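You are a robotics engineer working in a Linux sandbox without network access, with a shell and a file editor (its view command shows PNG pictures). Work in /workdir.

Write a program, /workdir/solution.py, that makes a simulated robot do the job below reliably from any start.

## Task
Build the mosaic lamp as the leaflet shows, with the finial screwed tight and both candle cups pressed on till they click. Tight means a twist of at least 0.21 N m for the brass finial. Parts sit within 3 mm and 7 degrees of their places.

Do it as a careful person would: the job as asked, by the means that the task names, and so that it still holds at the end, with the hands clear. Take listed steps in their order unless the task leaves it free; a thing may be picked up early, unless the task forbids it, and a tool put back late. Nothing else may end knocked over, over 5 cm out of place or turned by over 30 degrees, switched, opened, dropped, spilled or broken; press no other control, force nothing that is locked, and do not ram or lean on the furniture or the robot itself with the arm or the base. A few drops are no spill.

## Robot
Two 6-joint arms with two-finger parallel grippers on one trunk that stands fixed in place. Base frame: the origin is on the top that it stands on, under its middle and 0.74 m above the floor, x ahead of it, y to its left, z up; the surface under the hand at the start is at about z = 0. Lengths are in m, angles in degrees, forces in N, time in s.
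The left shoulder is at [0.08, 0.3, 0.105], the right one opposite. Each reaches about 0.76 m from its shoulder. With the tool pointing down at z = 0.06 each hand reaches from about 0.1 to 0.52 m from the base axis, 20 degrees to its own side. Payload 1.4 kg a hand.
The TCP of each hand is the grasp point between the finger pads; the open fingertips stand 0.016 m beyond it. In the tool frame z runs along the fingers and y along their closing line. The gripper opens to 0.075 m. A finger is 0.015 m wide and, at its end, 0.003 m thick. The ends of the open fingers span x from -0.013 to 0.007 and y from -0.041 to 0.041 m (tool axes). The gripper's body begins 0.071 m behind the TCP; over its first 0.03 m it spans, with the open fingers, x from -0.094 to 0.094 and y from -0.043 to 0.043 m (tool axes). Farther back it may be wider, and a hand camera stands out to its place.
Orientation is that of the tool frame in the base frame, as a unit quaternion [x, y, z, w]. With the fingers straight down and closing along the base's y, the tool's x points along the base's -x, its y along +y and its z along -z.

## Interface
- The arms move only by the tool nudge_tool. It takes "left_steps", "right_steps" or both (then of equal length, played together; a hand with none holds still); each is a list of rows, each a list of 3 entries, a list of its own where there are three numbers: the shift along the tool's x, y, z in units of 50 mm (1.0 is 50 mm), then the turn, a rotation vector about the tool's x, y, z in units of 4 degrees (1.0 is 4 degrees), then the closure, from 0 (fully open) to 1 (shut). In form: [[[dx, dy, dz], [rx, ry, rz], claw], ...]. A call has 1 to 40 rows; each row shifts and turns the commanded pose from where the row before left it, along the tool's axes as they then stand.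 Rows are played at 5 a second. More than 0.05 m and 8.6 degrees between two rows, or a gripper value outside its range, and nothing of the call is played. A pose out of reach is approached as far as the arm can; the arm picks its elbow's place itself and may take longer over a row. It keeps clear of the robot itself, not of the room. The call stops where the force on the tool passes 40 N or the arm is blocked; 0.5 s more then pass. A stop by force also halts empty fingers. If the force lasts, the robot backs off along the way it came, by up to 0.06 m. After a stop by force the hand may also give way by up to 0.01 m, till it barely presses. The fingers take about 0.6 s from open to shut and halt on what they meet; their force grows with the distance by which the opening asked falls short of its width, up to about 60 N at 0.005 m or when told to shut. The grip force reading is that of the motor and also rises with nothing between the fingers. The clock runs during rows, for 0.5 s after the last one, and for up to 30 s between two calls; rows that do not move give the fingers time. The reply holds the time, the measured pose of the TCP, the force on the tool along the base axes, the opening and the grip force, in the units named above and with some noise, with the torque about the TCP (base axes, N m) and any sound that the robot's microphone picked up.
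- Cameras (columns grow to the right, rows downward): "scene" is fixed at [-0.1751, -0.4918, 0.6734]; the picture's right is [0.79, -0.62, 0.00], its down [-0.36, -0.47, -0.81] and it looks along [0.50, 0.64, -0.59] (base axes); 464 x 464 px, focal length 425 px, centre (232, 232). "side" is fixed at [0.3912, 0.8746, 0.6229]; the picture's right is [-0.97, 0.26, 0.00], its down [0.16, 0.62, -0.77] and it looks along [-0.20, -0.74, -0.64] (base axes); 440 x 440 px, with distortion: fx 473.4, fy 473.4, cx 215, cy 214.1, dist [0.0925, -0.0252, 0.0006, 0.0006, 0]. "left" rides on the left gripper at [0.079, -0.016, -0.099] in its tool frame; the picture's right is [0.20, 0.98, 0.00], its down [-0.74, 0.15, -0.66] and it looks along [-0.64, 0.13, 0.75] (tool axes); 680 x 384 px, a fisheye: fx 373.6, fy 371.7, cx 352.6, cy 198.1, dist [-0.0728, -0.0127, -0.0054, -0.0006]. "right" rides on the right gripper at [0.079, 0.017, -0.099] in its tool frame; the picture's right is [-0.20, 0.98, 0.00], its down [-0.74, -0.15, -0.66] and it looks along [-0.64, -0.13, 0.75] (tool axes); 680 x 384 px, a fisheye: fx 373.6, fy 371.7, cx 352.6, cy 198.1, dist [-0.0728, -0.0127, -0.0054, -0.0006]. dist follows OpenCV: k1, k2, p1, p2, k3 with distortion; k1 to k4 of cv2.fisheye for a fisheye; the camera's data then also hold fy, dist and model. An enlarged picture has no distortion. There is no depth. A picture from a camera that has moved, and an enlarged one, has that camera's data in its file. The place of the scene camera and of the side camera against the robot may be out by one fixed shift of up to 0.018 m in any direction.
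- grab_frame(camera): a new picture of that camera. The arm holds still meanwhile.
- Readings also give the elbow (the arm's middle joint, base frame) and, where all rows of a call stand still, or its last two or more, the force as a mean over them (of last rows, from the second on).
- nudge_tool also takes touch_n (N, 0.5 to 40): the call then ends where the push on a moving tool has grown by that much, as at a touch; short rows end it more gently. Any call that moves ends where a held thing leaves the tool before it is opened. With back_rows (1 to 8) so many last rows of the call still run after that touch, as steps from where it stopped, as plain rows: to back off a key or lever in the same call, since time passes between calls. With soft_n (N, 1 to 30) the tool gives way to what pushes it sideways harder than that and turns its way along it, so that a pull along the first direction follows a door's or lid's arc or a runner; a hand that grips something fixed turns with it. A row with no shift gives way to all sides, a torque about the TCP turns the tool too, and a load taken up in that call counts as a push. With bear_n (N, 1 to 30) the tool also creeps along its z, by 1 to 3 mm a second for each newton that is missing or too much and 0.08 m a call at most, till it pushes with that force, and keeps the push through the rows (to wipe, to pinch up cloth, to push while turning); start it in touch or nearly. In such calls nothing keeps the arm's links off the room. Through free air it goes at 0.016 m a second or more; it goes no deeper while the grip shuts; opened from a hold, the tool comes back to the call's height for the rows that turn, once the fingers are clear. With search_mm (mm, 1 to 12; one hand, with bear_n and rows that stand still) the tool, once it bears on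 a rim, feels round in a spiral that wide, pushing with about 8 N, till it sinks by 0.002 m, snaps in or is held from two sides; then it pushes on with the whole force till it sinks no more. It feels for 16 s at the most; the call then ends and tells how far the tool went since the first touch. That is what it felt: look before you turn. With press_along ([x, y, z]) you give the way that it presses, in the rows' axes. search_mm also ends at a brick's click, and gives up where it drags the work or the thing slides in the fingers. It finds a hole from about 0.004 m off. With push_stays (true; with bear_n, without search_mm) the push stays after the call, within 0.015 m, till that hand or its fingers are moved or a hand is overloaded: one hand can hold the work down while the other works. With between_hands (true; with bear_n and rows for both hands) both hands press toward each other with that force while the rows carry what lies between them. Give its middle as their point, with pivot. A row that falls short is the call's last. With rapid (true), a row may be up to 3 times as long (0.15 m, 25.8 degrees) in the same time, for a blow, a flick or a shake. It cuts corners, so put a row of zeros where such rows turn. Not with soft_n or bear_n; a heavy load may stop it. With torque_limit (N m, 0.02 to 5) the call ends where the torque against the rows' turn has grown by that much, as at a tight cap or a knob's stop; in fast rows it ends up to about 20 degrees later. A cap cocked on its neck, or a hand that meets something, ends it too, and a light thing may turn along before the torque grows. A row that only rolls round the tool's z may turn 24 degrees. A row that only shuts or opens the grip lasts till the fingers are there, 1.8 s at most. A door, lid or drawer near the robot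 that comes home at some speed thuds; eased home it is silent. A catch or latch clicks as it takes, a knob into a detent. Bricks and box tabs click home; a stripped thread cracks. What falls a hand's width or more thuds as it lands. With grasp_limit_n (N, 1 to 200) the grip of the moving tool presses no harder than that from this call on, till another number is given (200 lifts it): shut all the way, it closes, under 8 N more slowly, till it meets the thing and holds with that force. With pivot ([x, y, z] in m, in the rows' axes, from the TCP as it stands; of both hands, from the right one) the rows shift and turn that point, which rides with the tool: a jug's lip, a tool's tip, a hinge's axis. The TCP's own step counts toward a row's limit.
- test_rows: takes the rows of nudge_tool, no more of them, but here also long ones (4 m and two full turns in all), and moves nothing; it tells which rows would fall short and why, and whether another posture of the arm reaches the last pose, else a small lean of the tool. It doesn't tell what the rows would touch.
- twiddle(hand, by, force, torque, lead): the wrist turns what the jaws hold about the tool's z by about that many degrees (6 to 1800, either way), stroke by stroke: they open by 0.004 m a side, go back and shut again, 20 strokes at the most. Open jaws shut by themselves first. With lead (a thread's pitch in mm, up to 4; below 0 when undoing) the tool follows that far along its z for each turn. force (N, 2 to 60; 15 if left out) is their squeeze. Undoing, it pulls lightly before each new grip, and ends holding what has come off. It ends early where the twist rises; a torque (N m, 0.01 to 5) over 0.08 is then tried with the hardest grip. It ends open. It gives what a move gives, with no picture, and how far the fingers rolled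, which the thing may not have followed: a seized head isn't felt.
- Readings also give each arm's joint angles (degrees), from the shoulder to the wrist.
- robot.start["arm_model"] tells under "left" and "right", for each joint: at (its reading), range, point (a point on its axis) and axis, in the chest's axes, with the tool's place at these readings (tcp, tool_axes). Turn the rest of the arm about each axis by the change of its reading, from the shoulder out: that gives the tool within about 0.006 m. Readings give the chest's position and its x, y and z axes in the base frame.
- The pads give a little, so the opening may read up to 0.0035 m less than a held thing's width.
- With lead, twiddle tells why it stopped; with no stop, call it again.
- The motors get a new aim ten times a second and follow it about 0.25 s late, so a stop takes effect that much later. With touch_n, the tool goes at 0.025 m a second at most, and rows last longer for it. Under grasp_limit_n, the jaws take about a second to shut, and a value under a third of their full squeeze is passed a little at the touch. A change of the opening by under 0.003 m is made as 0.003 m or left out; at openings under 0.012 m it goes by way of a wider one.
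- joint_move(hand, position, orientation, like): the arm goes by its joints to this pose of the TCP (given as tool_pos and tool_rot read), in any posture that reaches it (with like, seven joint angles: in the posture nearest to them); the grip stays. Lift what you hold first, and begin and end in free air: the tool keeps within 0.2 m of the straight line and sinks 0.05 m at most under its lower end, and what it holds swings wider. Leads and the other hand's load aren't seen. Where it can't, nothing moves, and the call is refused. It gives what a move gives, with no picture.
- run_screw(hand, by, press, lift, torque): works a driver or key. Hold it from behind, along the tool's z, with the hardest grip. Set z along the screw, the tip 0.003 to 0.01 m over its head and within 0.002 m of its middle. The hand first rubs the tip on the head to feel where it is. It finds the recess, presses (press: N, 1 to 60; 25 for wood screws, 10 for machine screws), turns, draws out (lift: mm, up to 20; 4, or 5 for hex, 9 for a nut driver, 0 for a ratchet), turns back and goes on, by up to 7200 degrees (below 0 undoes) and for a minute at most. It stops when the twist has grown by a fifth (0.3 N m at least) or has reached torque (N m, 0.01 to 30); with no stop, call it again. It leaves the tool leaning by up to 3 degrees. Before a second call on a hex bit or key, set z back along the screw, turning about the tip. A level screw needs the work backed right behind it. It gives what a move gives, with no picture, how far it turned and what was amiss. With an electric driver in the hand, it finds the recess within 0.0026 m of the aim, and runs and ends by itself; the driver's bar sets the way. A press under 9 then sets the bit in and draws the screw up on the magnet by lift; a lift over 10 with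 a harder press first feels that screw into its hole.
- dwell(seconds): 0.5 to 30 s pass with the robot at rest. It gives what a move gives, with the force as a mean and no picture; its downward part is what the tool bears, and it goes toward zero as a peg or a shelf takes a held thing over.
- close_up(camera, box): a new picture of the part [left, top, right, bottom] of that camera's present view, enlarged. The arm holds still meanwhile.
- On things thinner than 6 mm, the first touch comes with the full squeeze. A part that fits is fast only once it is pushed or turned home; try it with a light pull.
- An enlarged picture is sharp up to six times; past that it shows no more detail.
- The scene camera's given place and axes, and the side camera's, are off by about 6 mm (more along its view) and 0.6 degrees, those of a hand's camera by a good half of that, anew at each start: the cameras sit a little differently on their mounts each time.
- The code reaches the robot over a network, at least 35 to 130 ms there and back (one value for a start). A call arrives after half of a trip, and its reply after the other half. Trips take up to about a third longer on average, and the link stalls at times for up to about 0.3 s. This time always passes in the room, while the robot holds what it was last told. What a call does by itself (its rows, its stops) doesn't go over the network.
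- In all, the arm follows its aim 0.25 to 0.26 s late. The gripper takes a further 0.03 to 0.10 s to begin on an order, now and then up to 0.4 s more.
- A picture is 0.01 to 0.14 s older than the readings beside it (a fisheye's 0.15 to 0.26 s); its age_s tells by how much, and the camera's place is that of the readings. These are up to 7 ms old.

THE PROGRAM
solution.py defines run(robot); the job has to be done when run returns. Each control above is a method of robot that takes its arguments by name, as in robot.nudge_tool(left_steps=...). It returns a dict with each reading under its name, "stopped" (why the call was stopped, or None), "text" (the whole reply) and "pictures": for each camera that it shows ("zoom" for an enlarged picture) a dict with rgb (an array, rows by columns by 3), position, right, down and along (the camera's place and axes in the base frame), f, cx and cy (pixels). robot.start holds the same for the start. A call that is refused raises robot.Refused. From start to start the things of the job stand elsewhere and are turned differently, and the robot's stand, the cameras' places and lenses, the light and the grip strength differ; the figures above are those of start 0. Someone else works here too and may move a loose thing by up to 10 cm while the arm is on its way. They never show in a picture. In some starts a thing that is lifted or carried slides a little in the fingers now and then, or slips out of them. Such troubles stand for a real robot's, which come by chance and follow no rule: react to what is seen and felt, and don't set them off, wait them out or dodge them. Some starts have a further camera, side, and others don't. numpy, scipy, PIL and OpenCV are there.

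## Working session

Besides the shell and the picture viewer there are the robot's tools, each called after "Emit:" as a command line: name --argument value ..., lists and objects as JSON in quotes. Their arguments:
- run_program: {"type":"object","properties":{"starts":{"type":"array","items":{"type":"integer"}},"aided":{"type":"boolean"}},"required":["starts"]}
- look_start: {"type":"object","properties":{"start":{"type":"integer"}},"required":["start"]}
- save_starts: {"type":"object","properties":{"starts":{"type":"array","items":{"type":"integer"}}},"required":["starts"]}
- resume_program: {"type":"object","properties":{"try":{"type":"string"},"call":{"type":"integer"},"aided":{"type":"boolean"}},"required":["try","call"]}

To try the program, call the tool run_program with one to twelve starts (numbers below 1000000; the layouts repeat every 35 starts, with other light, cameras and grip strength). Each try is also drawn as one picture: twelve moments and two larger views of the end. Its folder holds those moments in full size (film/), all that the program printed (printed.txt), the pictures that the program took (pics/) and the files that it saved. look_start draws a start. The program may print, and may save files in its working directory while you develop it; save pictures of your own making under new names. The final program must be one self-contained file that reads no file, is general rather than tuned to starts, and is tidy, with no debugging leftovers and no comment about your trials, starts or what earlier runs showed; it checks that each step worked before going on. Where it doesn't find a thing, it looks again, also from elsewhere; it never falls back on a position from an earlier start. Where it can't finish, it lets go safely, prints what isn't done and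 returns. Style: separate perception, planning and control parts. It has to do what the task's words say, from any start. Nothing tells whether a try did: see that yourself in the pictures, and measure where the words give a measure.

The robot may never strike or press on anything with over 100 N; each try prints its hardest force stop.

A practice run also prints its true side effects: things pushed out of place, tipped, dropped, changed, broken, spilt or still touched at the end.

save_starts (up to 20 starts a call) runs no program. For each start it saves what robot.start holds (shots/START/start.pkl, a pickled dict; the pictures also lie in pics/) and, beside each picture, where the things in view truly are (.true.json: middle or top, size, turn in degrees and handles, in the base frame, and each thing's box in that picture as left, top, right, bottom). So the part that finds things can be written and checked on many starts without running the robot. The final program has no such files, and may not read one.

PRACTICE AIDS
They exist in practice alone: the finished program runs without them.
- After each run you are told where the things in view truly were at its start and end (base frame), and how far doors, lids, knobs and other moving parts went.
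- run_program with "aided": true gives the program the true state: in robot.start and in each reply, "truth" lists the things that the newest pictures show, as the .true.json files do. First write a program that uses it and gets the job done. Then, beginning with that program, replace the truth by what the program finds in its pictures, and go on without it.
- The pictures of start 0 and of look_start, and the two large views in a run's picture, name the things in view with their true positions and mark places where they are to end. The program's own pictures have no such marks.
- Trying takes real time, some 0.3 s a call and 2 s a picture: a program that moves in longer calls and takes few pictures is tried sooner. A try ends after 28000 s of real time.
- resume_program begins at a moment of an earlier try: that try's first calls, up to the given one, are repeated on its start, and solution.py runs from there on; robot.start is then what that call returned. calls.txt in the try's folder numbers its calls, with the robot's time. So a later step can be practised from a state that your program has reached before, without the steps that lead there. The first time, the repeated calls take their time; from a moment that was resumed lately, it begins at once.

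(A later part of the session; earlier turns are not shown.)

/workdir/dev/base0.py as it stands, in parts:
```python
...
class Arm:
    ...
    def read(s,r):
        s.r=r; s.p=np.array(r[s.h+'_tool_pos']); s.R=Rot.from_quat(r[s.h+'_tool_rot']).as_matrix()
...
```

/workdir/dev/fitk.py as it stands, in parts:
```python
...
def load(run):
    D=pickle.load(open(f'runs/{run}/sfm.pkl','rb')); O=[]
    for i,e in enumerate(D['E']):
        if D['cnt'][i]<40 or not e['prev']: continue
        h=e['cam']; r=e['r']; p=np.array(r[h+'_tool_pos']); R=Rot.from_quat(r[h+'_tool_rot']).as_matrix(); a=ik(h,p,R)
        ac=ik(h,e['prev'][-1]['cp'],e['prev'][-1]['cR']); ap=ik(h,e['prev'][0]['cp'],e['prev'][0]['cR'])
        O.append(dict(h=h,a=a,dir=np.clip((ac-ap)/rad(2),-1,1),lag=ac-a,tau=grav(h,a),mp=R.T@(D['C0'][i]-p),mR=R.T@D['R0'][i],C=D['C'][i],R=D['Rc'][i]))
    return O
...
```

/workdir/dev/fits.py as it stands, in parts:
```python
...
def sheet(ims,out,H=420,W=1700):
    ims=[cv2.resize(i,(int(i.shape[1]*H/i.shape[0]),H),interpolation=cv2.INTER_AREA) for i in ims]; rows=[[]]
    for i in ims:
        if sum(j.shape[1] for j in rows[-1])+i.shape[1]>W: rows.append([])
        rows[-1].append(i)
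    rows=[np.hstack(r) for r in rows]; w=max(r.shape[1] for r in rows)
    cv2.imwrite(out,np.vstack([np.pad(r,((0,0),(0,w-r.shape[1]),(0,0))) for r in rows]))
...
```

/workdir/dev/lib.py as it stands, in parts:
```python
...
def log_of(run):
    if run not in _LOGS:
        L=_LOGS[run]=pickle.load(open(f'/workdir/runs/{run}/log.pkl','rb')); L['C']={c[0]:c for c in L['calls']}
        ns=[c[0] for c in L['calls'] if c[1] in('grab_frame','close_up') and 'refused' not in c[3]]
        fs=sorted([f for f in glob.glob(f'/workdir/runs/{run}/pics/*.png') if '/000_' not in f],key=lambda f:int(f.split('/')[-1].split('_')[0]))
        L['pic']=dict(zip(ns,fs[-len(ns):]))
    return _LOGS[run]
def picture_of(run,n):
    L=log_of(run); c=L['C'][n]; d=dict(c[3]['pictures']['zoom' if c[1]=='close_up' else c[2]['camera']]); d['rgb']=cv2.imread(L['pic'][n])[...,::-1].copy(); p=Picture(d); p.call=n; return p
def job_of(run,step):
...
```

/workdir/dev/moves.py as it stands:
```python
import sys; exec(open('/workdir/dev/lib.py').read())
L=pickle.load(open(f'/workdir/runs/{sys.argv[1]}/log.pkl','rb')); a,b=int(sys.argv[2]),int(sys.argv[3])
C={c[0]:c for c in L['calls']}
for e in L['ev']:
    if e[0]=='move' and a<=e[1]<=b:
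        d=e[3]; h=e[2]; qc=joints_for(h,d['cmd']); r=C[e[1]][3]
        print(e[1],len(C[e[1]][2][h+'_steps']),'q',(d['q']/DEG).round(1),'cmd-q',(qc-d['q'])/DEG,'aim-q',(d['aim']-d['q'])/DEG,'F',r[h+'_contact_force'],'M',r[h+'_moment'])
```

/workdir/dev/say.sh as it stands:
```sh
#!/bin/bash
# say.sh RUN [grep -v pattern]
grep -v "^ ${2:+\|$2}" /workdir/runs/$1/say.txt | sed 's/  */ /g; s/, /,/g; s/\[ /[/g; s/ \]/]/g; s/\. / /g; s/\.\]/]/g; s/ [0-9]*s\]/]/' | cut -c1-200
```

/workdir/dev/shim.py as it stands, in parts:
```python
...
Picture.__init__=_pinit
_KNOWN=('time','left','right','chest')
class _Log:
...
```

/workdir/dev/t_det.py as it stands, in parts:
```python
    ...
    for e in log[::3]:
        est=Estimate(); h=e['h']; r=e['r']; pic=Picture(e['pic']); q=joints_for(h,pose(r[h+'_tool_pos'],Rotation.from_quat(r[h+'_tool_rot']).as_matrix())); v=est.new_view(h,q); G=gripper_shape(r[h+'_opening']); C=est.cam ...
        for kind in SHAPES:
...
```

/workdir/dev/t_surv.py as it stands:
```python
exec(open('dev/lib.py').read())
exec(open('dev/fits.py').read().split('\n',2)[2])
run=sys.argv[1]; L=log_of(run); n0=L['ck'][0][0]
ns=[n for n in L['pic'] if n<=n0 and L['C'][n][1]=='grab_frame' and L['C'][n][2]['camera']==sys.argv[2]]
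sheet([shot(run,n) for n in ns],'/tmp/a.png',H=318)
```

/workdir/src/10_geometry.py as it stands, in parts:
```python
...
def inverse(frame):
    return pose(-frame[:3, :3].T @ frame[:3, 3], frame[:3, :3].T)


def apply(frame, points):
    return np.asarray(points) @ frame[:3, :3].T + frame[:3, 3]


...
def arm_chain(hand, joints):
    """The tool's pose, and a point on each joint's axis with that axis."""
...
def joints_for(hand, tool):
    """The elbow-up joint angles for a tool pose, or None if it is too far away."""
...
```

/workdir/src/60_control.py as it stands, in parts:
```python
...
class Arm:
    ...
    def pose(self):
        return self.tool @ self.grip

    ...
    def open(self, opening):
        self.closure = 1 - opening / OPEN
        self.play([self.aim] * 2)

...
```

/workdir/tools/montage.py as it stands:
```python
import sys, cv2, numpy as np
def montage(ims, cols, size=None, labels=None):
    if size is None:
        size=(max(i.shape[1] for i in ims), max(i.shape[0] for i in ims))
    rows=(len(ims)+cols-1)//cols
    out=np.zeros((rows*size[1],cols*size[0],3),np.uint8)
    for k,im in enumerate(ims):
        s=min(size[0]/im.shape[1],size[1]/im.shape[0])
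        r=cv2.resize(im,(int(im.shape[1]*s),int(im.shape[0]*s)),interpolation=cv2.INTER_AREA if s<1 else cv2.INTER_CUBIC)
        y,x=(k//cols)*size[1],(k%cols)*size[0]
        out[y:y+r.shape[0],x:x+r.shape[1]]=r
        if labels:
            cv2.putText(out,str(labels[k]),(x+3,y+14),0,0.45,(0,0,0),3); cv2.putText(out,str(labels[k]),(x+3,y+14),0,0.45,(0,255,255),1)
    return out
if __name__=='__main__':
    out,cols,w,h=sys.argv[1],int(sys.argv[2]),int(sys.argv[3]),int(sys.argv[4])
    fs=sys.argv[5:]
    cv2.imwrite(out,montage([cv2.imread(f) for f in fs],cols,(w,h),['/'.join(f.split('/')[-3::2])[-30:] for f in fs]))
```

```bash
cd /workdir && sed -i "s/_KNOWN=('time','left','right','chest')/_KNOWN=('time','left','right_','right ','chest','every row')/" dev/shim.py; dev/say.sh 015_start15 "twist\|turned\|grip\|base Tr\|press [0-9]" | awk '/step 4/,0' | awk '/hardest/{k=$0; sub(/^\[[0-9]*\]/,"",k); if(k==last)next; last=k}1' | cut -c1-200 | head -100
```

```text
[223] == step 4 red bead real 674
[232] plan red bead right 35 0.64 0.76
[233] TROUBLE the right arm was stopped on its way [185,275,4,-90,0]
[234] plan red bead left 25 0.73 0.68
[243] shut 0.0284 [0.3 0.4 -0.5 0.1 0 -0.1]
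[248] base False ['bracket','collar'] [-0.1 -0.1 0] from foot [-0.1 -0.1 123]
[252] above [-0.2 -0.2 0.5 0.2 0.3 0]
[255] lowered [-0.2 0.2 -0.7 -0 -0.2 0.1] [0.3 -1.3 0.5]
[260] placed 1 [-1.1 -0 -0.6 0 -0.1 -0] [284,-70,124,148,0]
[260] == step 5 finial real 754
[260] plan finial right 14 0.87 0.72
[269] shut 0.0268 [-0.5 -1.4 -2.1 -0.4 0.1 0.1]
[274] base False ['bracket','blue bead','red bead','collar'] [-0.1 0.1 0] from foot [-0.1 -0.1 147]
[278] above [0.6 0.2 0.7 0 -0.3 0]
[279] lowered [-0.7 -0.1 -2.4 0 0.1 -0.1] [-0.5 -0.7 -3.5]
[326] TEXT stopped in row 23 (right hand): the torque grew by the amount asked; the commanded pose is now the measured one
[351] placed 1 [-0.7 -0.8 -0.4 0.3 -0.2 0] [285,-70,148,33,0]
[351] == step 6 cup real 1352
[352] TEXT every row is in reach
[352] plan cup right 11 0.7 0.75
[360] shut 0.0561 [1.6 -0.6 -0.7 -0 -0.1 0.2]
[369] above [-0.7 0.2 -0.3 0 0.2 -0]
[370] lowered [-0.4 -0.6 -0 0 -0.3 0] [0.8 0.1 2.1]
[375] TEXT heard: snap
[381] placed 1 [-0.4 -0.9 0.8 0.9 0.7 -0] [285,-150,119,147,1]
[381] == step 7 cup real 1454
[382] TEXT every row is in reach
[382] anyhow cup right -35 0.38 0.38
[388] TEXT the right forearm leant on something,up to 25 N
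[389] TEXT the right forearm leant on something,up to 30 N
[390] TEXT the right forearm leant on something,up to 31 N | hardest press of base,trunk or arm so far: 31 N
[390] TROUBLE the fingers met something beside the cup [179,-274,-2,89,15]
[391] TEXT the right forearm leant on something,up to 28 N | hardest press of base,trunk or arm so far: 31 N
[393] TEXT hardest press of base,trunk or arm so far: 31 N
[394] TEXT every row is in reach
[394] anyhow cup right -25 0.18 0.18
[395] TEXT heard: pop | hardest press of base,trunk or arm so far: 31 N
[396] TEXT hardest press of base,trunk or arm so far: 31 N
[403] shut 0.057 [-0.6 0.3 0.1 0.1 0.4 0.1]
[404] aside [335 102.5 3.8]
[410] lowered [-1.6 1 3.6 0.3 -0.2 0.4] [-1.3 -3.9 -0.4]
[413] plan cup left 17 0.86 0.71
[422] shut 0.0561 [-0.1 0.3 -0.5 0.2 -0.1 -0.1]
[431] above [0.3 -0.5 0.9 0.2 -0.2 -0]
[432] lowered [-0.2 1.2 0.3 -0.1 -0.3 0.3] [1.1 -0.9 2]
[437] TEXT heard: snap | hardest press of base,trunk or arm so far: 31 N
[438] TEXT hardest press of base,trunk or arm so far: 31 N
[443] placed 1 [0.1 1.3 0.8 -0.1 0.3 -0] [286,10,120,-135,0]
[443] == step 8 candle real 1661
[444] TEXT every row is in reach
[444] plan candle right 15 0.8 0.6
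[454] shut 0.035 [0.8 0.3 -0.1 0.2 0.2 -0]
[459] base False ['cup','foot'] [-0 0 0] from foot [-2.8 -81.8 135.5]
[463] above [-0.9 0 1 0.4 0 -0]
[464] lowered [-0.7 0.5 4.8 0.7 -0.5 0] [0 -0.7 4.1]
[466] pecked [0 0] [-0.1 0.7 5.1 0.5 -0.3 -0] [0.2 -0.2 4.6]
[468] pecked [1.6 0] [0.6 0.3 5.1 0.4 -0.1 -0.2] [0.7 0.9 3.6]
[470] pecked [0.8 1.4] [0.4 2.8 5.2 0.5 -0.4 -0.1] [1 -0.8 3.6]
[472] pecked [-0.8 1.4] [-1.2 1.9 5.1 0.4 -0.5 -0.1] [-0.1 -0.2 3.5]
[474] pecked [-1.6 0] [-1.4 1 4.9 0.5 -0.7 -0.2] [0.5 -0.1 3.8]
[476] pecked [-0.8 -1.4] [-0.3 -0.2 5 0.5 -0.6 -0.3] [0.4 1 3.7]
[478] pecked [0.8 -1.4] [0.8 -0.5 4.9 0.7 -0.6 -0.2] [-0.4 0.5 3.1]
[480] pecked [3.2 0] [2.6 0.5 5.2 0.6 -0.3 -0.2] [-1.3 0 5.4]
[482] pecked [2.5 2.1] [1.3 2.9 5.3 0.6 -0.6 -0.2] [0.6 -0.5 3.9]
[484] pecked [0.6 3.2] [0.1 3.2 5.4 0.5 -0.6 -0.2] [-0.8 -0.8 3.6]
[486] pecked [-1.6 2.8] [-2.1 2.5 5.3 0.4 -0.6 -0.3] [1.5 -0.2 4.2]
[488] pecked [-3 1.1] [-1.8 1.2 5.5 0.5 -0.7 -0.3] [0.3 0.7 3.3]
[490] pecked [-3 -1.1] [-0.9 0.2 5.1 0.5 -1 -0.2] [0.2 0.7 3.4]
[492] pecked [-1.6 -2.8] [-0.1 -1.7 5.5 0.6 -0.9 -0.2] [0.6 1.1 2.7]
[494] pecked [0.6 -3.2] [0.6 -2.5 5.6 0.6 -0.7 -0.2] [0 1 2.7]
[496] pecked [2.5 -2.1] [2.3 -1.1 5.8 0.6 -0.5 -0.2] [-0.1 0.9 3.3]
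[496] TROUBLE the candle does not go down [286,-151,143,90,0]
[497] drawn [-0.8 0.7 6.8 0 -0.1 -0.1] [-1.4 -0.7 -2.2]
[498] drawn [0.1 1.3 12.2 0.2 -0.3 -0.2] [-0.7 0.5 -0.4]
[499] drawn [0.3 1.2 18.5 -0 0.1 -0.2] [-0.1 -0.2 -0.5]
[500] drawn [0.1 1 24.5 0 0.1 -0.2] [-0.3 0.4 -1.4]
[503] base False ['finial','cup','foot'] [-0 0 0] from foot [-2.8 -81.8 135.5]
[507] above [-0.5 0.1 1.4 -0.2 -0.1 -0]
[508] lowered [0.5 0.3 4.2 0.4 -0.9 -0.1] [0.5 0.3 5.2]
[510] pecked [0 0] [0.2 1 3.9 0.2 -0.7 0.1] [0.5 0.4 5.7]
[512] pecked [1.6 0] [0.9 -0 4 0.3 -0.6 -0] [-0.3 1.2 4.5]
[514] pecked [0.8 1.4] [0.3 1.4 4.3 0.4 -0.7 -0.3] [0.6 -0.2 5.4]
[516] pecked [-0.8 1.4] [-0 1 4.3 0.4 -0.7 -0.3] [-0.5 0.6 3.9]
[518] pecked [-1.6 0] [-0.3 -0.2 4.1 0.5 -0.9 -0.3] [0.7 0.2 4.5]
[520] pecked [-0.8 -1.4] [0.2 -1 4.7 0.6 -0.6 -0.1] [0.1 0.7 3.7]
[522] pecked [0.8 -1.4] [0.9 -1.1 4.5 0.5 -0.4 -0.2] [0.1 1.4 4.1]
[524] pecked [3.2 0] [2.4 0.2 4.8 0.6 -0.6 -0.1] [-1.2 -0.8 4.4]
[526] pecked [2.5 2.1] [2 1.4 4.8 0.5 -0.7 -0.2] [0.5 0.6 5.5]
[528] pecked [0.6 3.2] [0.7 2.3 4.3 0.3 -0.5 -0.2] [0.8 0 4.4]
[530] pecked [-1.6 2.8] [-1 1.3 4.3 0.3 -0.7 -0.2] [1 -0.3 5.1]
[532] pecked [-3 1.1] [-0.5 0.4 4.2 0.5 -0.9 -0.3] [0.4 1.5 5]
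[534] pecked [-3 -1.1] [-0.7 0 4.2 0.8 -1.2 0] [0.2 0 5.3]
[536] pecked [-1.6 -2.8] [-0.2 -0.8 4 0.7 -0.8 0.2] [-0.5 0.5 4.3]
[538] pecked [0.6 -3.2] [0.4 -0.8 4.3 0.8 -0.4 0.1] [-0.4 1.4 4.6]
[540] pecked [2.5 -2.1] [0.9 -1 3.8 0.9 -0.4 -0] [-0.2 0.9 5.9]
[540] TROUBLE the candle does not go down [285,-152,142,89,1]
[541] drawn [0.2 -0 5.5 0.1 -0 0.3] [-0.3 0.7 -2.5]
[542] drawn [0 -0.6 8.7 0.1 0.1 0.2] [-0.6 0 -1.3]
[543] drawn [0.6 -0.9 12.9 0.1 0 0.1] [-0.6 -0.9 -1.2]
[544] drawn [0.6 -0.6 17.1 0.1 0.1 0.2] [-0.7 0.1 -0.5]
```

```bash
cd /workdir && dev/say.sh 015_start28 "twist\|turned\|grip\|base Tr\|press [0-9]" | awk '/step 6/,/step 8/' | awk '/hardest/{k=$0; sub(/^\[[0-9]*\]/,"",k); if(k==last)next; last=k}1' | cut -c1-200 | head -60
```

```text
[355] == step 6 cup real 1308
[357] TEXT every row is in reach
[357] anyhow cup right -35 0.37 0.42
[362] TEXT the right forearm leant on something,up to 18 N
[363] TEXT the right forearm leant on something,up to 29 N
[364] TEXT the right forearm leant on something,up to 35 N | hardest press of base,trunk or arm so far: 35 N
[364] TROUBLE the fingers met something beside the cup [166,-282,4,90,0]
[366] TEXT the right forearm leant on something,up to 32 N | hardest press of base,trunk or arm so far: 35 N
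[367] TEXT hardest press of base,trunk or arm so far: 35 N
[368] TEXT every row is in reach
[368] anyhow cup right -30 0.19 0.19
[377] shut 0.0571 [0.1 -2.3 1.2 -1 0.1 0.1]
[378] aside [337.7 106.6 3.3]
[384] lowered [-1.8 1.2 4.3 0 -0.3 0.3] [-0.9 -0.4 1.4]
[387] plan cup right 17 0.53 0.77
[391] TROUBLE the cup is not where it was [331,111,4,-110,0]
[395] placed 0 [-0.1 0 -0.1 0 0 0] [166,-392,4,90,0]
[399] placed 0 [-0.1 0.1 -0.4 0 0 0] [166,-392,4,90,0]
[404] placed 0 [-0.2 0.1 -0.4 0 0 0] [166,-392,4,90,0]
[425] confirm cup False 0.7481 1.791 [333.4 105.5 6.2]
[425] found cup [333.2 105.1 8.1]
[425] plan cup right 17 0.58 0.78
[433] shut 0.0549 [-2.2 -0.3 -0.4 -0.1 -0.2 0.1]
[434] TEXT hardest press of base,trunk or arm so far: 35 N | stopped in row 7 (right hand): the held thing left the tool; the commanded pose is now the measured one
[434] TROUBLE the part slipped out of the fingers [328,107,4,-108,0]
[435] TEXT hardest press of base,trunk or arm so far: 35 N
[444] confirm cup False 0.6485 0.8262 [328.8 107 6]
[444] found cup [328.5 107.2 6.2]
[444] plan cup right 17 0.34 0.78
[448] TROUBLE the cup is not where it was [328,107,4,-108,0]
[452] placed 0 [-0 0 -0.1 0 0 0] [328,107,4,-108,0]
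[457] placed 0 [-0.1 0 -0.2 0 0 0] [328,107,4,-108,0]
[461] placed 0 [-0.1 0 -0.2 0 0 0] [328,107,4,-108,0]
[466] confirm cup False 0.6546 0.7877 [329.2 106 5.2]
[466] found cup [328.5 107 5.9]
[466] plan cup right 17 0.14 0.78
[475] shut 0.0565 [-0.7 -0.2 0.6 -0.2 -0.1 -0]
[484] above [0.1 -0 0.7 0.1 0.1 0]
[485] lowered [-1.1 -0.4 0.2 0.2 -0.3 0] [0.8 1.2 3]
[490] TEXT heard: snap | hardest press of base,trunk or arm so far: 35 N
[491] TEXT hardest press of base,trunk or arm so far: 35 N
[496] placed 1 [-0.6 -0.5 0.8 0.3 -0.4 -0] [285,-150,120,-58,0]
[496] == step 7 cup real 1790
[497] TEXT every row is in reach
[497] plan cup right 14 0.66 0.69
[505] shut 0.056 [-0.6 0 -0.6 -0.1 0.1 0.3]
[506] TEXT hardest press of base,trunk or arm so far: 35 N | stopped in row 7 (right hand): the held thing left the tool; the commanded pose is now the measured one
[506] TROUBLE the part slipped out of the fingers [167,-390,4,80,0]
[507] TEXT hardest press of base,trunk or arm so far: 35 N
[522] confirm cup False 0.7946 1.155 [166.4 -391.9 8.6]
[522] found cup [166.1 -391.6 6.7]
[524] TEXT every row is in reach
[524] plan cup right 14 0.67 0.69
[532] shut 0.0565 [0.1 -0.4 0.6 0 0 0]
[541] above [0.2 0.2 -0.6 -0.1 0.1 0]
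[542] lowered [-1.1 -0.8 0.8 0.1 0.1 -0] [-0.4 -0.3 1.5]
[547] TEXT heard: snap | hardest press of base,trunk or arm so far: 35 N
[548] TEXT hardest press of base,trunk or arm so far: 35 N
[553] placed 1 [-1.1 -0.3 0.8 0.1 -0.5 0] [285,10,120,-130,0]
[553] == step 8 candle real 1965
```

```bash
cd /workdir && python3 dev/moves.py 015_start15 383 396 | cut -c1-190; python3 dev/moves.py 015_start28 358 377 | cut -c1-190;  python3 dev/moves.py 015_start11 611 616 | cut -c1-190; python3 - <<'E'
exec(open('dev/lib.py').read())
for run,n in (('015_start15',388),('015_start15',233),('015_start28',362),('015_start11',615)):
    L=log_of(run); print(L['C'][n][3]['text'][-420:].replace('\n',' | ') if n==233 else '')
    for e in L['ev']:
        if e[0]=='move' and e[1]==n: t,p,a=arm_chain(e[2],e[3]['q']); print(run,n,e[2],(p*1e3).round().tolist(),(t[:3,3]*1e3).round())
E
ls runs/015_start15/film
```

```text
383 14 q [ 51.2  -4.3  41.2 -11.5 -15.5  24.5] cmd-q [ 0.58  0.56 -0.07  0.33  0.07 -1.62] aim-q [ 0.27  0.57 -0.37  0.58  0.53 -0.94] F [-0.3, -0.1, 1.0] M [0.0, 0.04, 0.03]
384 1 q [ 51.2  -4.1  41.2 -11.5 -15.5  24.5] cmd-q [ 0.58  0.39 -0.06  0.33  0.06 -1.61] aim-q [ 0.27  0.39 -0.36  0.59  0.52 -0.93] F [0.1, -0.5, 0.5] M [0.03, 0.01, 0.01]
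385 1 q [ 51.2  -4.1  41.2 -11.5 -15.5  24.5] cmd-q [ 0.58  0.39 -0.07  0.33  0.06 -1.61] aim-q [ 0.28  0.4  -0.37  0.59  0.53 -0.93] F [-0.5, 0.3, 0.9] M [0.03, 0.05, -0.03]
387 2 q [ 51.2  -4.1  41.3 -11.6 -15.5  24.5] cmd-q [ 0.58  0.39 -0.14  0.42  0.06 -1.61] aim-q [ 0.28  0.4  -0.45  0.68  0.53 -0.93] F [0.9, -0.5, 0.7] M [-0.02, 0.04, 0.02]
388 6 q [ 51.3  -2.7  46.3 -23.5 -15.4  24. ] cmd-q [ 0.68  4.72  1.78  0.03  0.46 -1.32] aim-q [ 0.38  4.73  1.48  0.29  0.65 -0.64] F [-1.0, -3.7, 4.5] M [0.0, 0.01, 0.02]
389 3 q [ 51.6  -2.5  46.7 -24.3 -15.1  23.4] cmd-q [ 0.56  7.23  2.56  0.2   0.52 -1.08] aim-q [ 0.07  5.03  1.52  0.32  0.38 -0.08] F [-3.5, -5.3, 8.0] M [0.02, 0.01, 0.02]
390 4 q [ 51.5  -2.3  46.9 -26.9 -15.   23.4] cmd-q [ 0.68  7.66  3.5   1.86  0.59 -1.12] aim-q [ 0.15  5.46  1.7   1.82  0.25 -0.08] F [-3.4, -5.0, 8.7] M [0.09, 0.0, 0.04]
391 2 q [ 51.6  -2.3  46.9 -26.9 -15.   23.4] cmd-q [ 0.6   7.63  3.54  1.85  0.61 -1.09] aim-q [ 0.07  5.43  1.74  1.8   0.28 -0.05] F [-2.3, -5.7, 8.3] M [0.1, -0.05, 0.03]
392 8 q [ 51.3  -6.1  39.4 -12.7 -15.7  24. ] cmd-q [ 0.42  0.23  0.07  0.27  0.68 -1.23] aim-q [ 0.1  -1.57 -1.33 -0.01  0.63 -0.42] F [0.3, 0.0, 0.4] M [-0.02, -0.03, 0.0]
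393 2 q [ 51.4  -6.   39.2 -12.7 -15.7  23.8] cmd-q [ 0.35  0.15  0.23  0.23  0.66 -1.05] aim-q [ 0.02 -1.65 -1.17 -0.05  0.61 -0.24] F [0.1, -0.5, 0.1] M [0.0, 0.0, -0.02]
395 24 q [ 10.9  -1.8  34.1 -10.3   2.   -1.2] cmd-q [ 0.01  0.02  1.39 -0.69 -0.11 -0.88] aim-q [-0.03 -1.18  0.39 -0.66 -0.47 -0.26] F [0.1, 0.4, 1.3] M [0.03, 0.0, 0.01]
396 1 q [ 10.9  -1.8  34.3 -10.4   1.9  -1.2] cmd-q [ 0.   -0.01  1.18 -0.55 -0.09 -0.93] aim-q [-0.04 -1.21  0.18 -0.52 -0.44 -0.31] F [0.4, -0.3, 0.5] M [0.05, 0.0, -0.02]
358 16 q [ 44.8  -0.6  39.1  -7.  -14.3  23.6] cmd-q [-0.29  0.43 -0.03 -0.44  0.15 -0.05] aim-q [-0.31  0.51 -0.32 -0.14  0.54 -0.  ] F [0.3, -1.5, 0.4] M [0.0, -0.02, 0.04]
359 1 q [ 44.7  -0.6  39.1  -7.  -14.4  23.6] cmd-q [-0.22  0.44 -0.03 -0.4   0.24 -0.09] aim-q [-0.25  0.51 -0.33 -0.09  0.63 -0.04] F [0.4, -0.3, 0.4] M [-0.01, 0.04, -0.01]
361 2 q [ 44.5  -0.7  39.1  -7.1 -14.4  23.8] cmd-q [ 0.    0.52 -0.06 -0.33  0.22 -0.25] aim-q [-0.02  0.59 -0.35 -0.03  0.61 -0.2 ] F [-0.3, -0.7, 0.6] M [-0.03, -0.04, -0.02]
362 6 q [ 44.9   2.1  44.2 -16.2 -14.3  23.7] cmd-q [-0.12  3.53  1.36 -3.13  0.3  -0.47] aim-q [-0.24  3.6   1.07 -2.83  0.59 -0.25] F [-0.8, -1.7, 4.1] M [-0.09, 0.11, -0.02]
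363 3 q [ 44.7   2.5  44.5 -17.  -14.3  23.4] cmd-q [-0.08  5.43  1.95 -4.55  0.57 -0.35] aim-q [-0.09  3.71  1.13 -2.83  0.56  0.  ] F [-1.1, -2.6, 7.0] M [-0.18, 0.16, 0.02]
364 4 q [ 44.6   2.6  45.  -17.7 -14.   23.4] cmd-q [ 0.    6.45  2.47 -5.29  0.62 -0.37] aim-q [ 0.02  4.25  1.08 -3.17  0.32 -0.01] F [-4.0, -3.9, 10.6] M [-0.19, 0.18, -0.01]
365 2 q [ 44.7   2.5  44.9 -17.8 -14.   23.4] cmd-q [-0.06  6.51  2.54 -5.23  0.61 -0.35] aim-q [-0.03  4.31  1.15 -3.11  0.32  0.01] F [-2.2, -2.6, 9.6] M [-0.22, 0.16, 0.0]
366 8 q [ 44.3  -1.7  38.2  -5.7 -14.2  23.7] cmd-q [ 0.09  0.08 -0.43  0.09  0.33 -0.36] aim-q [ 0.22 -1.72 -1.42  1.97  0.14 -0.15] F [0.2, -0.5, 0.0] M [-0.01, -0.02, -0.02]
367 2 q [ 44.4  -1.7  37.9  -5.6 -14.2  23.7] cmd-q [ 0.01  0.09 -0.16 -0.06  0.28 -0.35] aim-q [ 0.14 -1.71 -1.15  1.82  0.09 -0.13] F [0.2, -0.5, 0.0] M [0.0, -0.05, 0.02]
369 27 q [ 4.8  3.  33.7 -6.5  2.7 -2.4] cmd-q [ 0.01  0.64  0.34 -0.51  0.35 -0.43] aim-q [ 0.16 -0.56 -0.45  0.61 -0.07 -0.05] F [-0.8, 0.0, 0.3] M [0.02, 0.02, 0.0]
370 1 q [ 4.8  3.2 33.8 -6.5  2.8 -2.5] cmd-q [-0.    0.47  0.24 -0.45  0.26 -0.33] aim-q [ 0.14 -0.73 -0.55  0.67 -0.16  0.06] F [0.4, -0.1, 0.2] M [0.01, 0.0, -0.01]
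371 1 q [ 4.8  3.2 33.8 -6.6  2.8 -2.5] cmd-q [-0.    0.47  0.22 -0.41  0.26 -0.33] aim-q [ 0.14 -0.73 -0.57  0.71 -0.16  0.06] F [0.0, -0.1, 0.4] M [0.03, 0.02, 0.04]
373 2 q [ 4.7  3.6 33.8 -6.6  2.7 -2.5] cmd-q [ 0.08  0.05  0.2  -0.4   0.33 -0.36] aim-q [ 0.23 -1.15 -0.6   0.72 -0.09  0.03] F [-0.8, -0.6, 0.0] M [0.01, 0.02, 0.01]
374 6 q [  4.8   8.3  40.4 -18.    2.7  -2.6] cmd-q [ 0.11  0.47  0.28 -0.56  0.39 -0.29] aim-q [ 0.21 -0.73 -0.52  0.56 -0.04  0.09] F [-0.4, -1.0, 1.3] M [-0.03, 0.04, -0.01]
375 3 q [  4.9   8.5  40.4 -18.1   2.7  -2.6] cmd-q [ 0.13  0.27  0.39 -0.94  0.38 -0.26] aim-q [ 0.13 -0.57 -0.15 -0.1  -0.03  0.08] F [-0.4, 0.0, 1.1] M [-0.01, -0.08, -0.05]
376 4 q [  5.    8.5  40.5 -18.5   2.5  -2.7] cmd-q [ 0.04  0.54  0.64 -1.6   0.56 -0.1 ] aim-q [-0.03 -0.01  0.17 -0.71  0.17  0.2 ] F [0.0, 0.2, 2.5] M [-0.14, -0.27, -0.02]
377 3 q [  5.    8.5  40.5 -18.8   1.8  -2.9] cmd-q [ 0.09  0.54  0.68 -1.3   1.28  0.11] aim-q [ 0.02 -0.01  0.22 -0.41  0.89  0.41] F [0.5, -0.3, 2.8] M [-0.06, -0.01, 0.0]
611 8 q [-10.8  -0.6   6.  -11.3 -15.2 -63.3] cmd-q [ 0.02  0.25 -0.09 -0.11 -0.21 -0.04] aim-q [-0.13  0.05  0.11 -0.23  0.01  0.16] F [-0.9, 0.5, 0.8] M [0.0, 0.05, 0.02]
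612 1 q [-10.7  -0.6   6.  -11.3 -15.2 -63.2] cmd-q [-0.08  0.25 -0.08 -0.11 -0.22 -0.13] aim-q [-0.23  0.05  0.12 -0.23  0.    0.07] F [-0.2, 0.3, -1.5] M [-0.02, -0.02, 0.01]
614 11 q [-24.9 -25.1  10.1  -5.    0.1  -0.1] cmd-q [-0.25 -0.1   0.13 -0.12  0.11  0.3 ] aim-q [-0.1   0.1  -0.07  0.   -0.11  0.1 ] F [1.5, 1.2, 2.0] M [0.03, 0.02, -0.04]
615 25 q [-78.9  35.8 -34.4 -32.8   7.   18.3] cmd-q [-0.06 -0.99  1.49 -0.89 -0.21  0.48] aim-q [ 0.09 -0.79  1.3  -0.77 -0.43  0.28] F [0.3, -3.0, 2.0] M [0.02, 0.0, 0.01]
616 1 q [-78.9  35.8 -34.4 -32.8   7.   18.3] cmd-q [-0.06 -1.01  1.49 -0.91 -0.2   0.48] aim-q [ 0.09 -0.81  1.29 -0.79 -0.42  0.28] F [0.8, -2.3, 0.2] M [-0.03, -0.02, 0.01]

015_start15 388 right [[60.0, -300.0, 105.0], [73.0, -284.0, 105.0], [65.0, -294.0, 369.0], [202.0, -123.0, 243.0], [186.0, -143.0, 174.0], [186.0, -143.0, 174.0]] [ 176. -253.   41.]
ce: 0.0 | right_joint angles: [79.0, 53.3, 0.0, 32.5, 52.0, 87.2, 0.6] | right_elbow: [0.1041, -0.0729, 0.2629] | right hand out of reach, approached as far as the arm can: row 14 (row 14: the arm would meet the other arm; short by 0.015 m and 0.0 degrees) | right joints allow a turn about the tool's z of: [120.0, -10.0] | chest position: [-0.0001, 0.0003, 0.1049] | chest axes: [[1.0, 0.0, 0.0], [0.0, 1.0, 0.0], [0.0, 0.0, 1.0]]
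015_start15 233 right [[60.0, -300.0, 105.0], [64.0, -280.0, 105.0], [104.0, -73.0, 263.0], [150.0, 163.0, 341.0], [159.0, 212.0, 286.0], [159.0, 212.0, 286.0]] [166. 291. 133.]

015_start28 362 right [[60.0, -300.0, 105.0], [74.0, -286.0, 105.0], [81.0, -279.0, 369.0], [232.0, -129.0, 233.0], [205.0, -155.0, 169.0], [205.0, -155.0, 169.0]] [ 166. -277.   54.]

015_start11 615 left [[60.0, 300.0, 105.0], [64.0, 280.0, 105.0], [94.0, 129.0, 319.0], [141.0, -113.0, 373.0], [148.0, -151.0, 310.0], [148.0, -151.0, 310.0]] [ 165. -200.  146.]
00_0s.png
01_44s.png
02_80s.png
03_122s.png
04_172s.png
05_244s.png
06_347s.png
07_486s.png
08_696s.png
09_819s.png
10_961s.png
11_1084s.png
```

View /workdir/runs/015_start15/film.png

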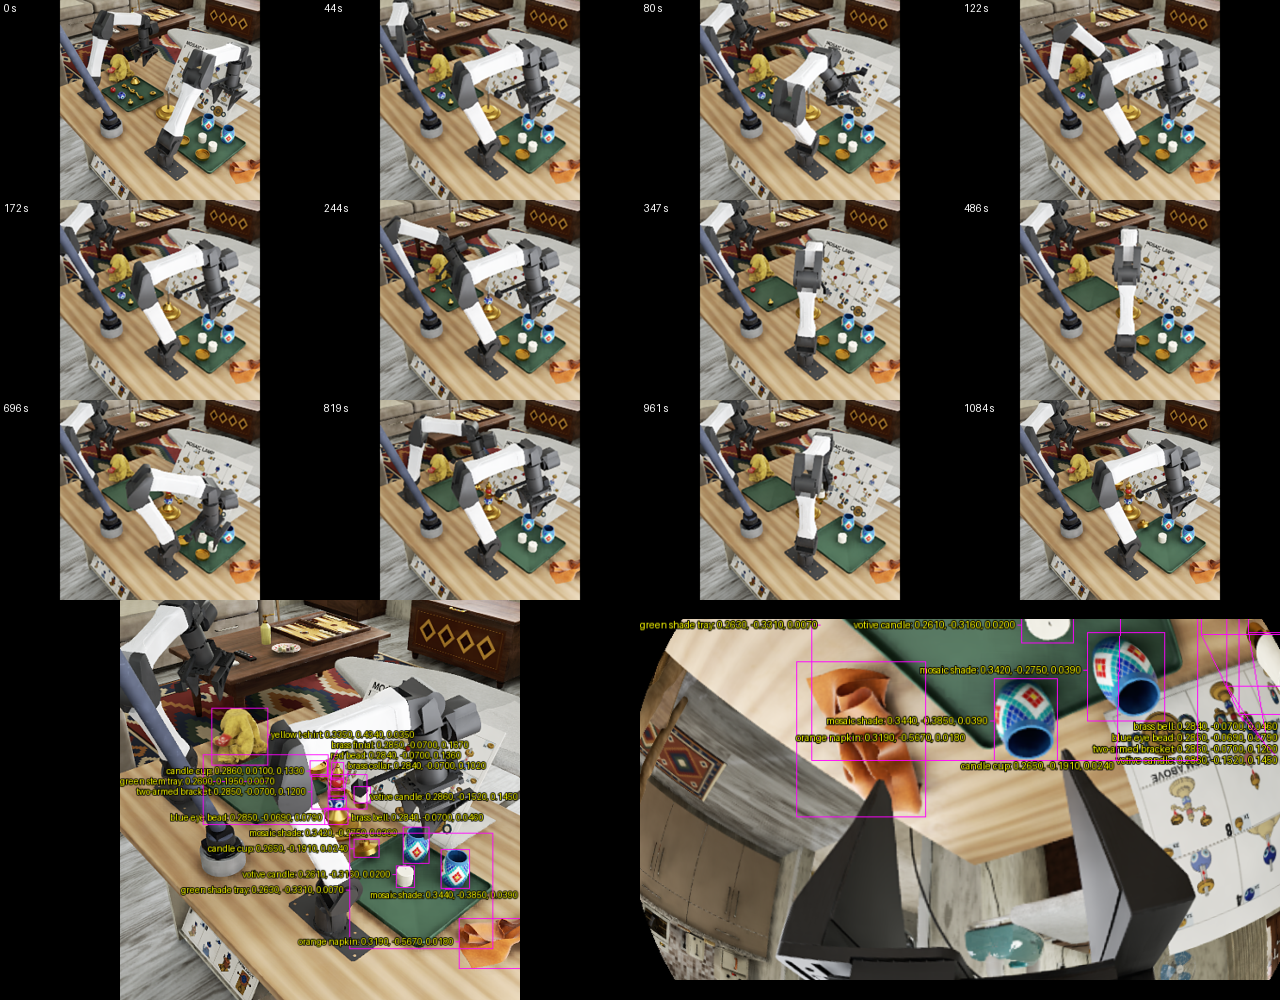

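```bash
cd /workdir && cat > dev/t_links.py <<'E'
exec(open('dev/lib.py').read())
ims=[]
for s,cam,hand in ((0,'side','left'),(0,'scene','right'),(3,'scene','right')):
    st=pickle.load(open(f'shots/{s}/start.pkl','rb')); d=st['pictures'][cam]
    C=pose(d['position'],np.c_[d['right'],d['down'],d['along']]); S=3
    im=cv2.resize(np.array(d['rgb'])[...,::-1],None,fx=S,fy=S,interpolation=cv2.INTER_CUBIC)
    def px(P):
        p=apply(inverse(C),np.atleast_2d(P)); K=np.array([[d['f'],0,d['cx']],[0,d.get('fy',d['f']),d['cy']],[0,0,1]])
        return cv2.projectPoints(p,np.zeros(3),np.zeros(3),K,np.array(d.get('dist',[0]*5),float))[0][:,0]*S
    q=joints_for(hand,pose(st[hand+'_tool_pos'],Rotation.from_quat(st[hand+'_tool_rot']).as_matrix())); t,p,a=arm_chain(hand,q); y=p[0][1]
    for x in np.arange(0.3,.6,.05):
        for z in np.arange(.2,.46,.05):
            c=px([x,y,z])[0].astype(int); cv2.circle(im,tuple(c),3,(0,255,255),-1); cv2.putText(im,f'{x*100:.0f},{z*100:.0f}',tuple(c+3),0,.4,(0,0,255),1)
    P=px(np.vstack([p,t[:3,3]])); cv2.polylines(im,[P.astype(np.int32)],False,(0,255,0),2); print(p*1e3)
    c=P[3].astype(int); lo=np.maximum(c-(350,250),0); ims.append(im[lo[1]:lo[1]+650,lo[0]:lo[0]+620])
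exec(open('dev/fits.py').read().split('\n',2)[2]); sheet(ims,'/tmp/a.png',H=620,W=1900)
E
python3 dev/t_links.py
```

```text
[[ 60.   300.   105.  ]
 [ 80.   299.87 105.  ]
 [192.6  299.17 343.78]
 [444.54 297.59 355.96]
 [443.35 297.6  281.97]
 [443.35 297.6  281.97]]
[[  60.   -300.    105.  ]
 [  80.   -299.85  105.  ]
 [ 195.36 -298.97  342.46]
 [ 446.93 -297.06  360.77]
 [ 445.01 -297.07  286.8 ]
 [ 445.01 -297.07  286.8 ]]
[[  60.   -300.    105.  ]
 [  80.   -299.88  105.  ]
 [ 195.49 -299.17  342.4 ]
 [ 447.07 -297.63  360.57]
 [ 445.44 -297.64  286.59]
 [ 445.44 -297.64  286.59]]
```

View /tmp/a.png

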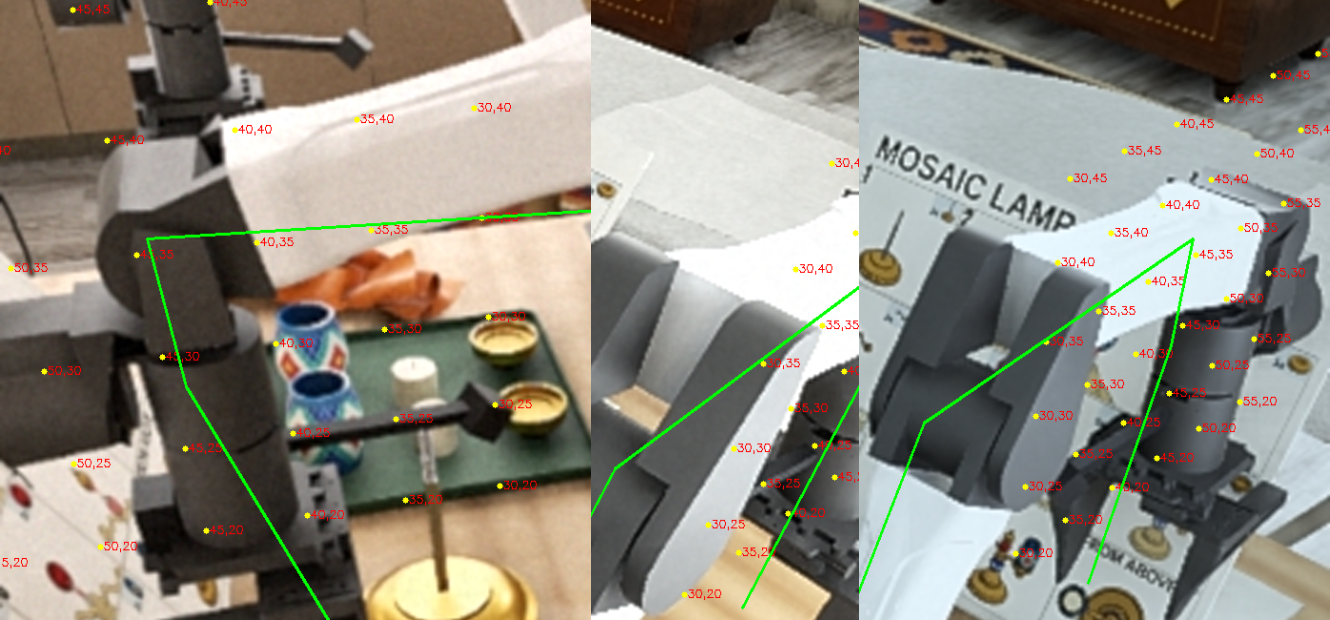

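```bash
cd /workdir && dev/say.sh 015_start19 "twist" | awk '/step 5/,/step 6/' | cut -c1-130; echo; dev/say.sh 015_start16 "twist" | awk '/step 5/,/step 6/' | cut -c1-150 | head -64; H=400 python3 dev/fits.py /tmp/a.png 015_start28 391,448,429 
```

```text
[235] == step 5 finial real 674
[236] TEXT every row is in reach
[236] plan finial left 17 0.86 0.69
[245] shut 0.0268 [-0.5 0.4 -0.9 -0 0 0.1]
[250] raw grip [0.5 -0.2 -1.1 0.5 0.4 -0.1] 0.8448 0.802
[250] grip [-0.1 -0 -0.3 0.2 0.3 -0.2] opening 0.0268
[250] base False ['bracket','red bead','collar'] [-0 0 0] from foot [0.1 0.1 147]
[254] above [-0.6 0.5 -0.7 -0 0.3 0]
[255] lowered [-0.1 0.8 -1.5 0.2 0.1 -0] [-0.6 0 1]
[258] turned True 7.538 [1 1.4 6.5] 0.04 0.0269 [335,180,155,-126,0]
[262] turned True 7.052 [1 -1.3 7] 0.06 0.027 [335,180,154,96,0]
[266] turned True 6.566 [1.2 -1.6 6.5] 0.04 0.0272 [335,180,154,-43,0]
[270] turned True 6.08 [0.8 -3.5 6.2] 0.04 0.0274 [335,180,153,177,0]
[274] turned True 5.594 [0.8 -3.4 6.2] 0.05 0.0273 [335,180,153,37,0]
[278] turned True 5.107 [1.1 -4.5 6.1] 0.06 0.027 [335,180,152,-104,0]
[282] turned True 4.621 [1 -4.9 5.8] 0.02 0.0269 [335,180,152,115,0]
[286] turned True 4.135 [1 -5.1 5.6] 0.01 0.0268 [335,180,151,-25,0]
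[290] turned True 3.649 [0.9 -6.1 4.2] 0.02 0.0268 [335,180,151,-163,0]
[294] turned True 3.163 [0.7 -6.9 4] 0.06 0.0267 [335,180,151,60,0]
[298] turned True 2.677 [0.6 -8 3.9] 0.07 0.0265 [335,180,150,-73,0]
[302] turned True 2.191 [0.6 -8.6 2.7] 0.07 0.0263 [335,180,150,155,0]
[306] turned True 1.705 [0.3 -10 3.4] 0.01 0.0255 [335,180,149,37,0]
[310] turned True 1.219 [0.3 -9.7 1.8] 0.09 0.0261 [335,180,149,-79,0]
[314] turned True 0.7325 [0.2 -12.1 2.7] 0.03 0.0239 [335,180,148,172,0]
[318] turned True 0.2464 [0.2 -11.6 1] 0.07 0.0256 [335,180,148,61,0]
[322] TEXT stopped in row 12 (left hand): the held thing left the tool; the commanded pose is now the measured one
[322] TROUBLE the part slipped out of the fingers [335,180,148,78,0]
[327] placed 1 [-0.4 0.8 0 -0.1 0.1 -0] [335,180,148,78,0]
[327] anyhow finial left 17 0.69 0.69
[335] shut 0.0273 [-1.3 0.8 -0.4 0.2 -0.1 -0.1]
[336] drawn [-0.4 -0.1 0.3 0.2 0.5 -0] [0 0.1 -4.9]
[337] lowered [-0.7 0.7 -9 0.1 0.1 0] [2.6 -0.3 1.4]
[340] turned True -0.01425 [0.7 0.6 -0.7] 0.1 0.027 [335,180,148,14,0]
[344] TEXT stopped in row 3 (left hand): the torque grew by the amount asked; the commanded pose is now the measured one
[344] turned False 0 [1.4 0.6 -0.6] -0.12 0.0268 [335,180,148,6,0]
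[370] placed 1 [-0.3 0.8 -0.3 0.1 0.4 0] [335,180,148,-16,0]
[370] == step 6 cup real 1429

[258] == step 5 finial real 702
[258] plan finial right 17 0.86 0.7
[267] shut 0.0266 [-0.2 -0.8 -1.6 -0.3 0 -0.1]
[272] raw grip [0.5 0 -0 0.1 0.3 -0] 0.8213 0.4587
[272] grip [0.3 0 0.2 0 0.2 -0] opening 0.0266
[272] base False ['bracket','red bead','collar'] [0 0 0] from foot [-0 -0.1 147]
[276] above [0.2 -0.1 0.5 -0.1 -0 -0]
[277] lowered [-1.2 0.1 -1.7 0.1 0 0.1] [0.2 0.4 2.3]
[280] turned True 7.325 [1.6 0.1 6.7] 0.02 0.0274 [285,-70,155,-65,0]
[284] turned True 6.839 [1.4 0.2 7.3] 0.11 0.0274 [285,-70,154,156,0]
[288] turned True 6.353 [1.6 0.2 8.2] 0.02 0.0274 [285,-70,154,16,0]
[292] turned True 5.867 [3 -0.5 6.7] 0.09 0.027 [285,-70,153,-125,0]
[296] turned True 5.381 [3.6 -0.8 6.4] 0.02 0.027 [285,-70,153,94,0]
[300] turned True 4.894 [3.5 -1 6.1] 0.07 0.0266 [285,-70,152,-45,0]
[304] turned True 4.408 [4.4 -1.4 5.6] 0.07 0.0266 [285,-70,152,175,0]
[308] turned True 3.922 [3.8 -0.8 4.9] 0.06 0.0266 [285,-70,151,36,0]
[312] turned True 3.436 [5.1 -1.7 5.4] 0.04 0.0266 [285,-70,151,-103,0]
[316] turned True 2.95 [5.7 -1.8 4.9] 0.05 0.027 [285,-70,151,120,0]
[320] turned True 2.464 [6.5 -2.4 4.5] 0.08 0.027 [285,-70,150,-16,0]
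[324] turned True 1.978 [6.4 -2.2 4] 0.04 0.027 [285,-70,150,-149,0]
[328] turned True 1.492 [6.6 -2.3 4] 0.01 0.0266 [285,-70,149,78,0]
[332] turned True 1.006 [7.1 -2.4 3.4] 0.05 0.0266 [285,-70,149,-53,0]
[336] turned True 0.5194 [8.1 -3.2 3.2] 0.06 0.0266 [285,-70,148,179,0]
[340] TEXT stopped in row 18 (right hand): the torque grew by the amount asked; the commanded pose is now the measured one
[340] turned False 0.03334 [11.9 -1.4 2.9] -0.08 0.0266 [285,-70,148,75,0]
[342] REFUSED nudge_tool row 1 steps farther than a row can; nothing moved
[342] TROUBLE the robot refused a call: row 1 steps farther than a row can; nothing moved 
[343] REFUSED nudge_tool row 1 steps farther than a row can; nothing moved
[343] TROUBLE the robot refused a call: row 1 steps farther than a row can; nothing moved 
[344] drawn [-0.7 3.1 7.2 0.5 -0.4 0.5] [0.3 -0.2 -1]
[345] drawn [-1.1 2.6 14.9 0.5 -0.4 0.5] [0.4 -0.8 -0.6]
[346] drawn [-0.2 3.6 22.4 0.6 -0.5 0.4] [0.2 -0.3 -0.3]
[346] aside [190.9 110.2 3.8]
[351] lowered [-2.4 0.1 0.6 0.2 0.2 0.3] [0.1 1.2 2.1]
[361] confirm foot False 0.6977 0.7146 [291.5 -69.3 1.1]
[361] found foot [291.7 -69.3 0.8]
[361] plan finial right 17 0.86 0.7
[365] TROUBLE the finial is not where it was [285,-70,148,75,0]
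[562] TROUBLE the finial is nowhere to be seen [285,-70,148,75,0]
[568] placed 1 [-0.7 0.6 -1 -0.1 0.5 -0] [285,-70,148,75,0]
[568] anyhow finial right 17 0.69 0.69
[576] shut 0.0266 [-0.6 -1 -0.6 -0 0 0.1]
[577] drawn [0.1 -0.4 0.3 -0.3 0.4 -0] [-1.3 0.1 -5.3]
[578] lowered [-1.1 0.5 -9.6 0.2 0.2 0] [1.3 0.3 1.1]
[581] TEXT stopped in row 11 (right hand): the torque grew by the amount asked; the commanded pose is now the measured one
[581] turned False -0.6217 [-0.5 0.5 -0.7] 0 0.0266 [285,-70,148,71,0]
[609] placed 1 [-0.6 -0.1 -0.2 -0.2 -0.2 0] [285,-70,148,45,0]
[609] == step 6 cup real 2068Traceback (most recent call last):
  File "/workdir/dev/fits.py", line 21, in <module>
    a=sys.argv[2:]; sheet([shot(r,int(n),marks=not os.environ.get('PLAIN')) for r,ns in zip(a[::2],a[1::2]) for n in ns.split(',')],sys.argv[1],int(os.environ.get('H',420)))
                           ~~~~^^^^^^^^^^^^^^^^^^^^^^^^^^^^^^^^^^^^^^^^^^^^
  File "/workdir/dev/fits.py", line 6, in shot
    f=L[run]['pic'][n]; im=cv2.imread(f); k=0
      ~~~~~~~~~~~~~^^^
KeyError: 429
```

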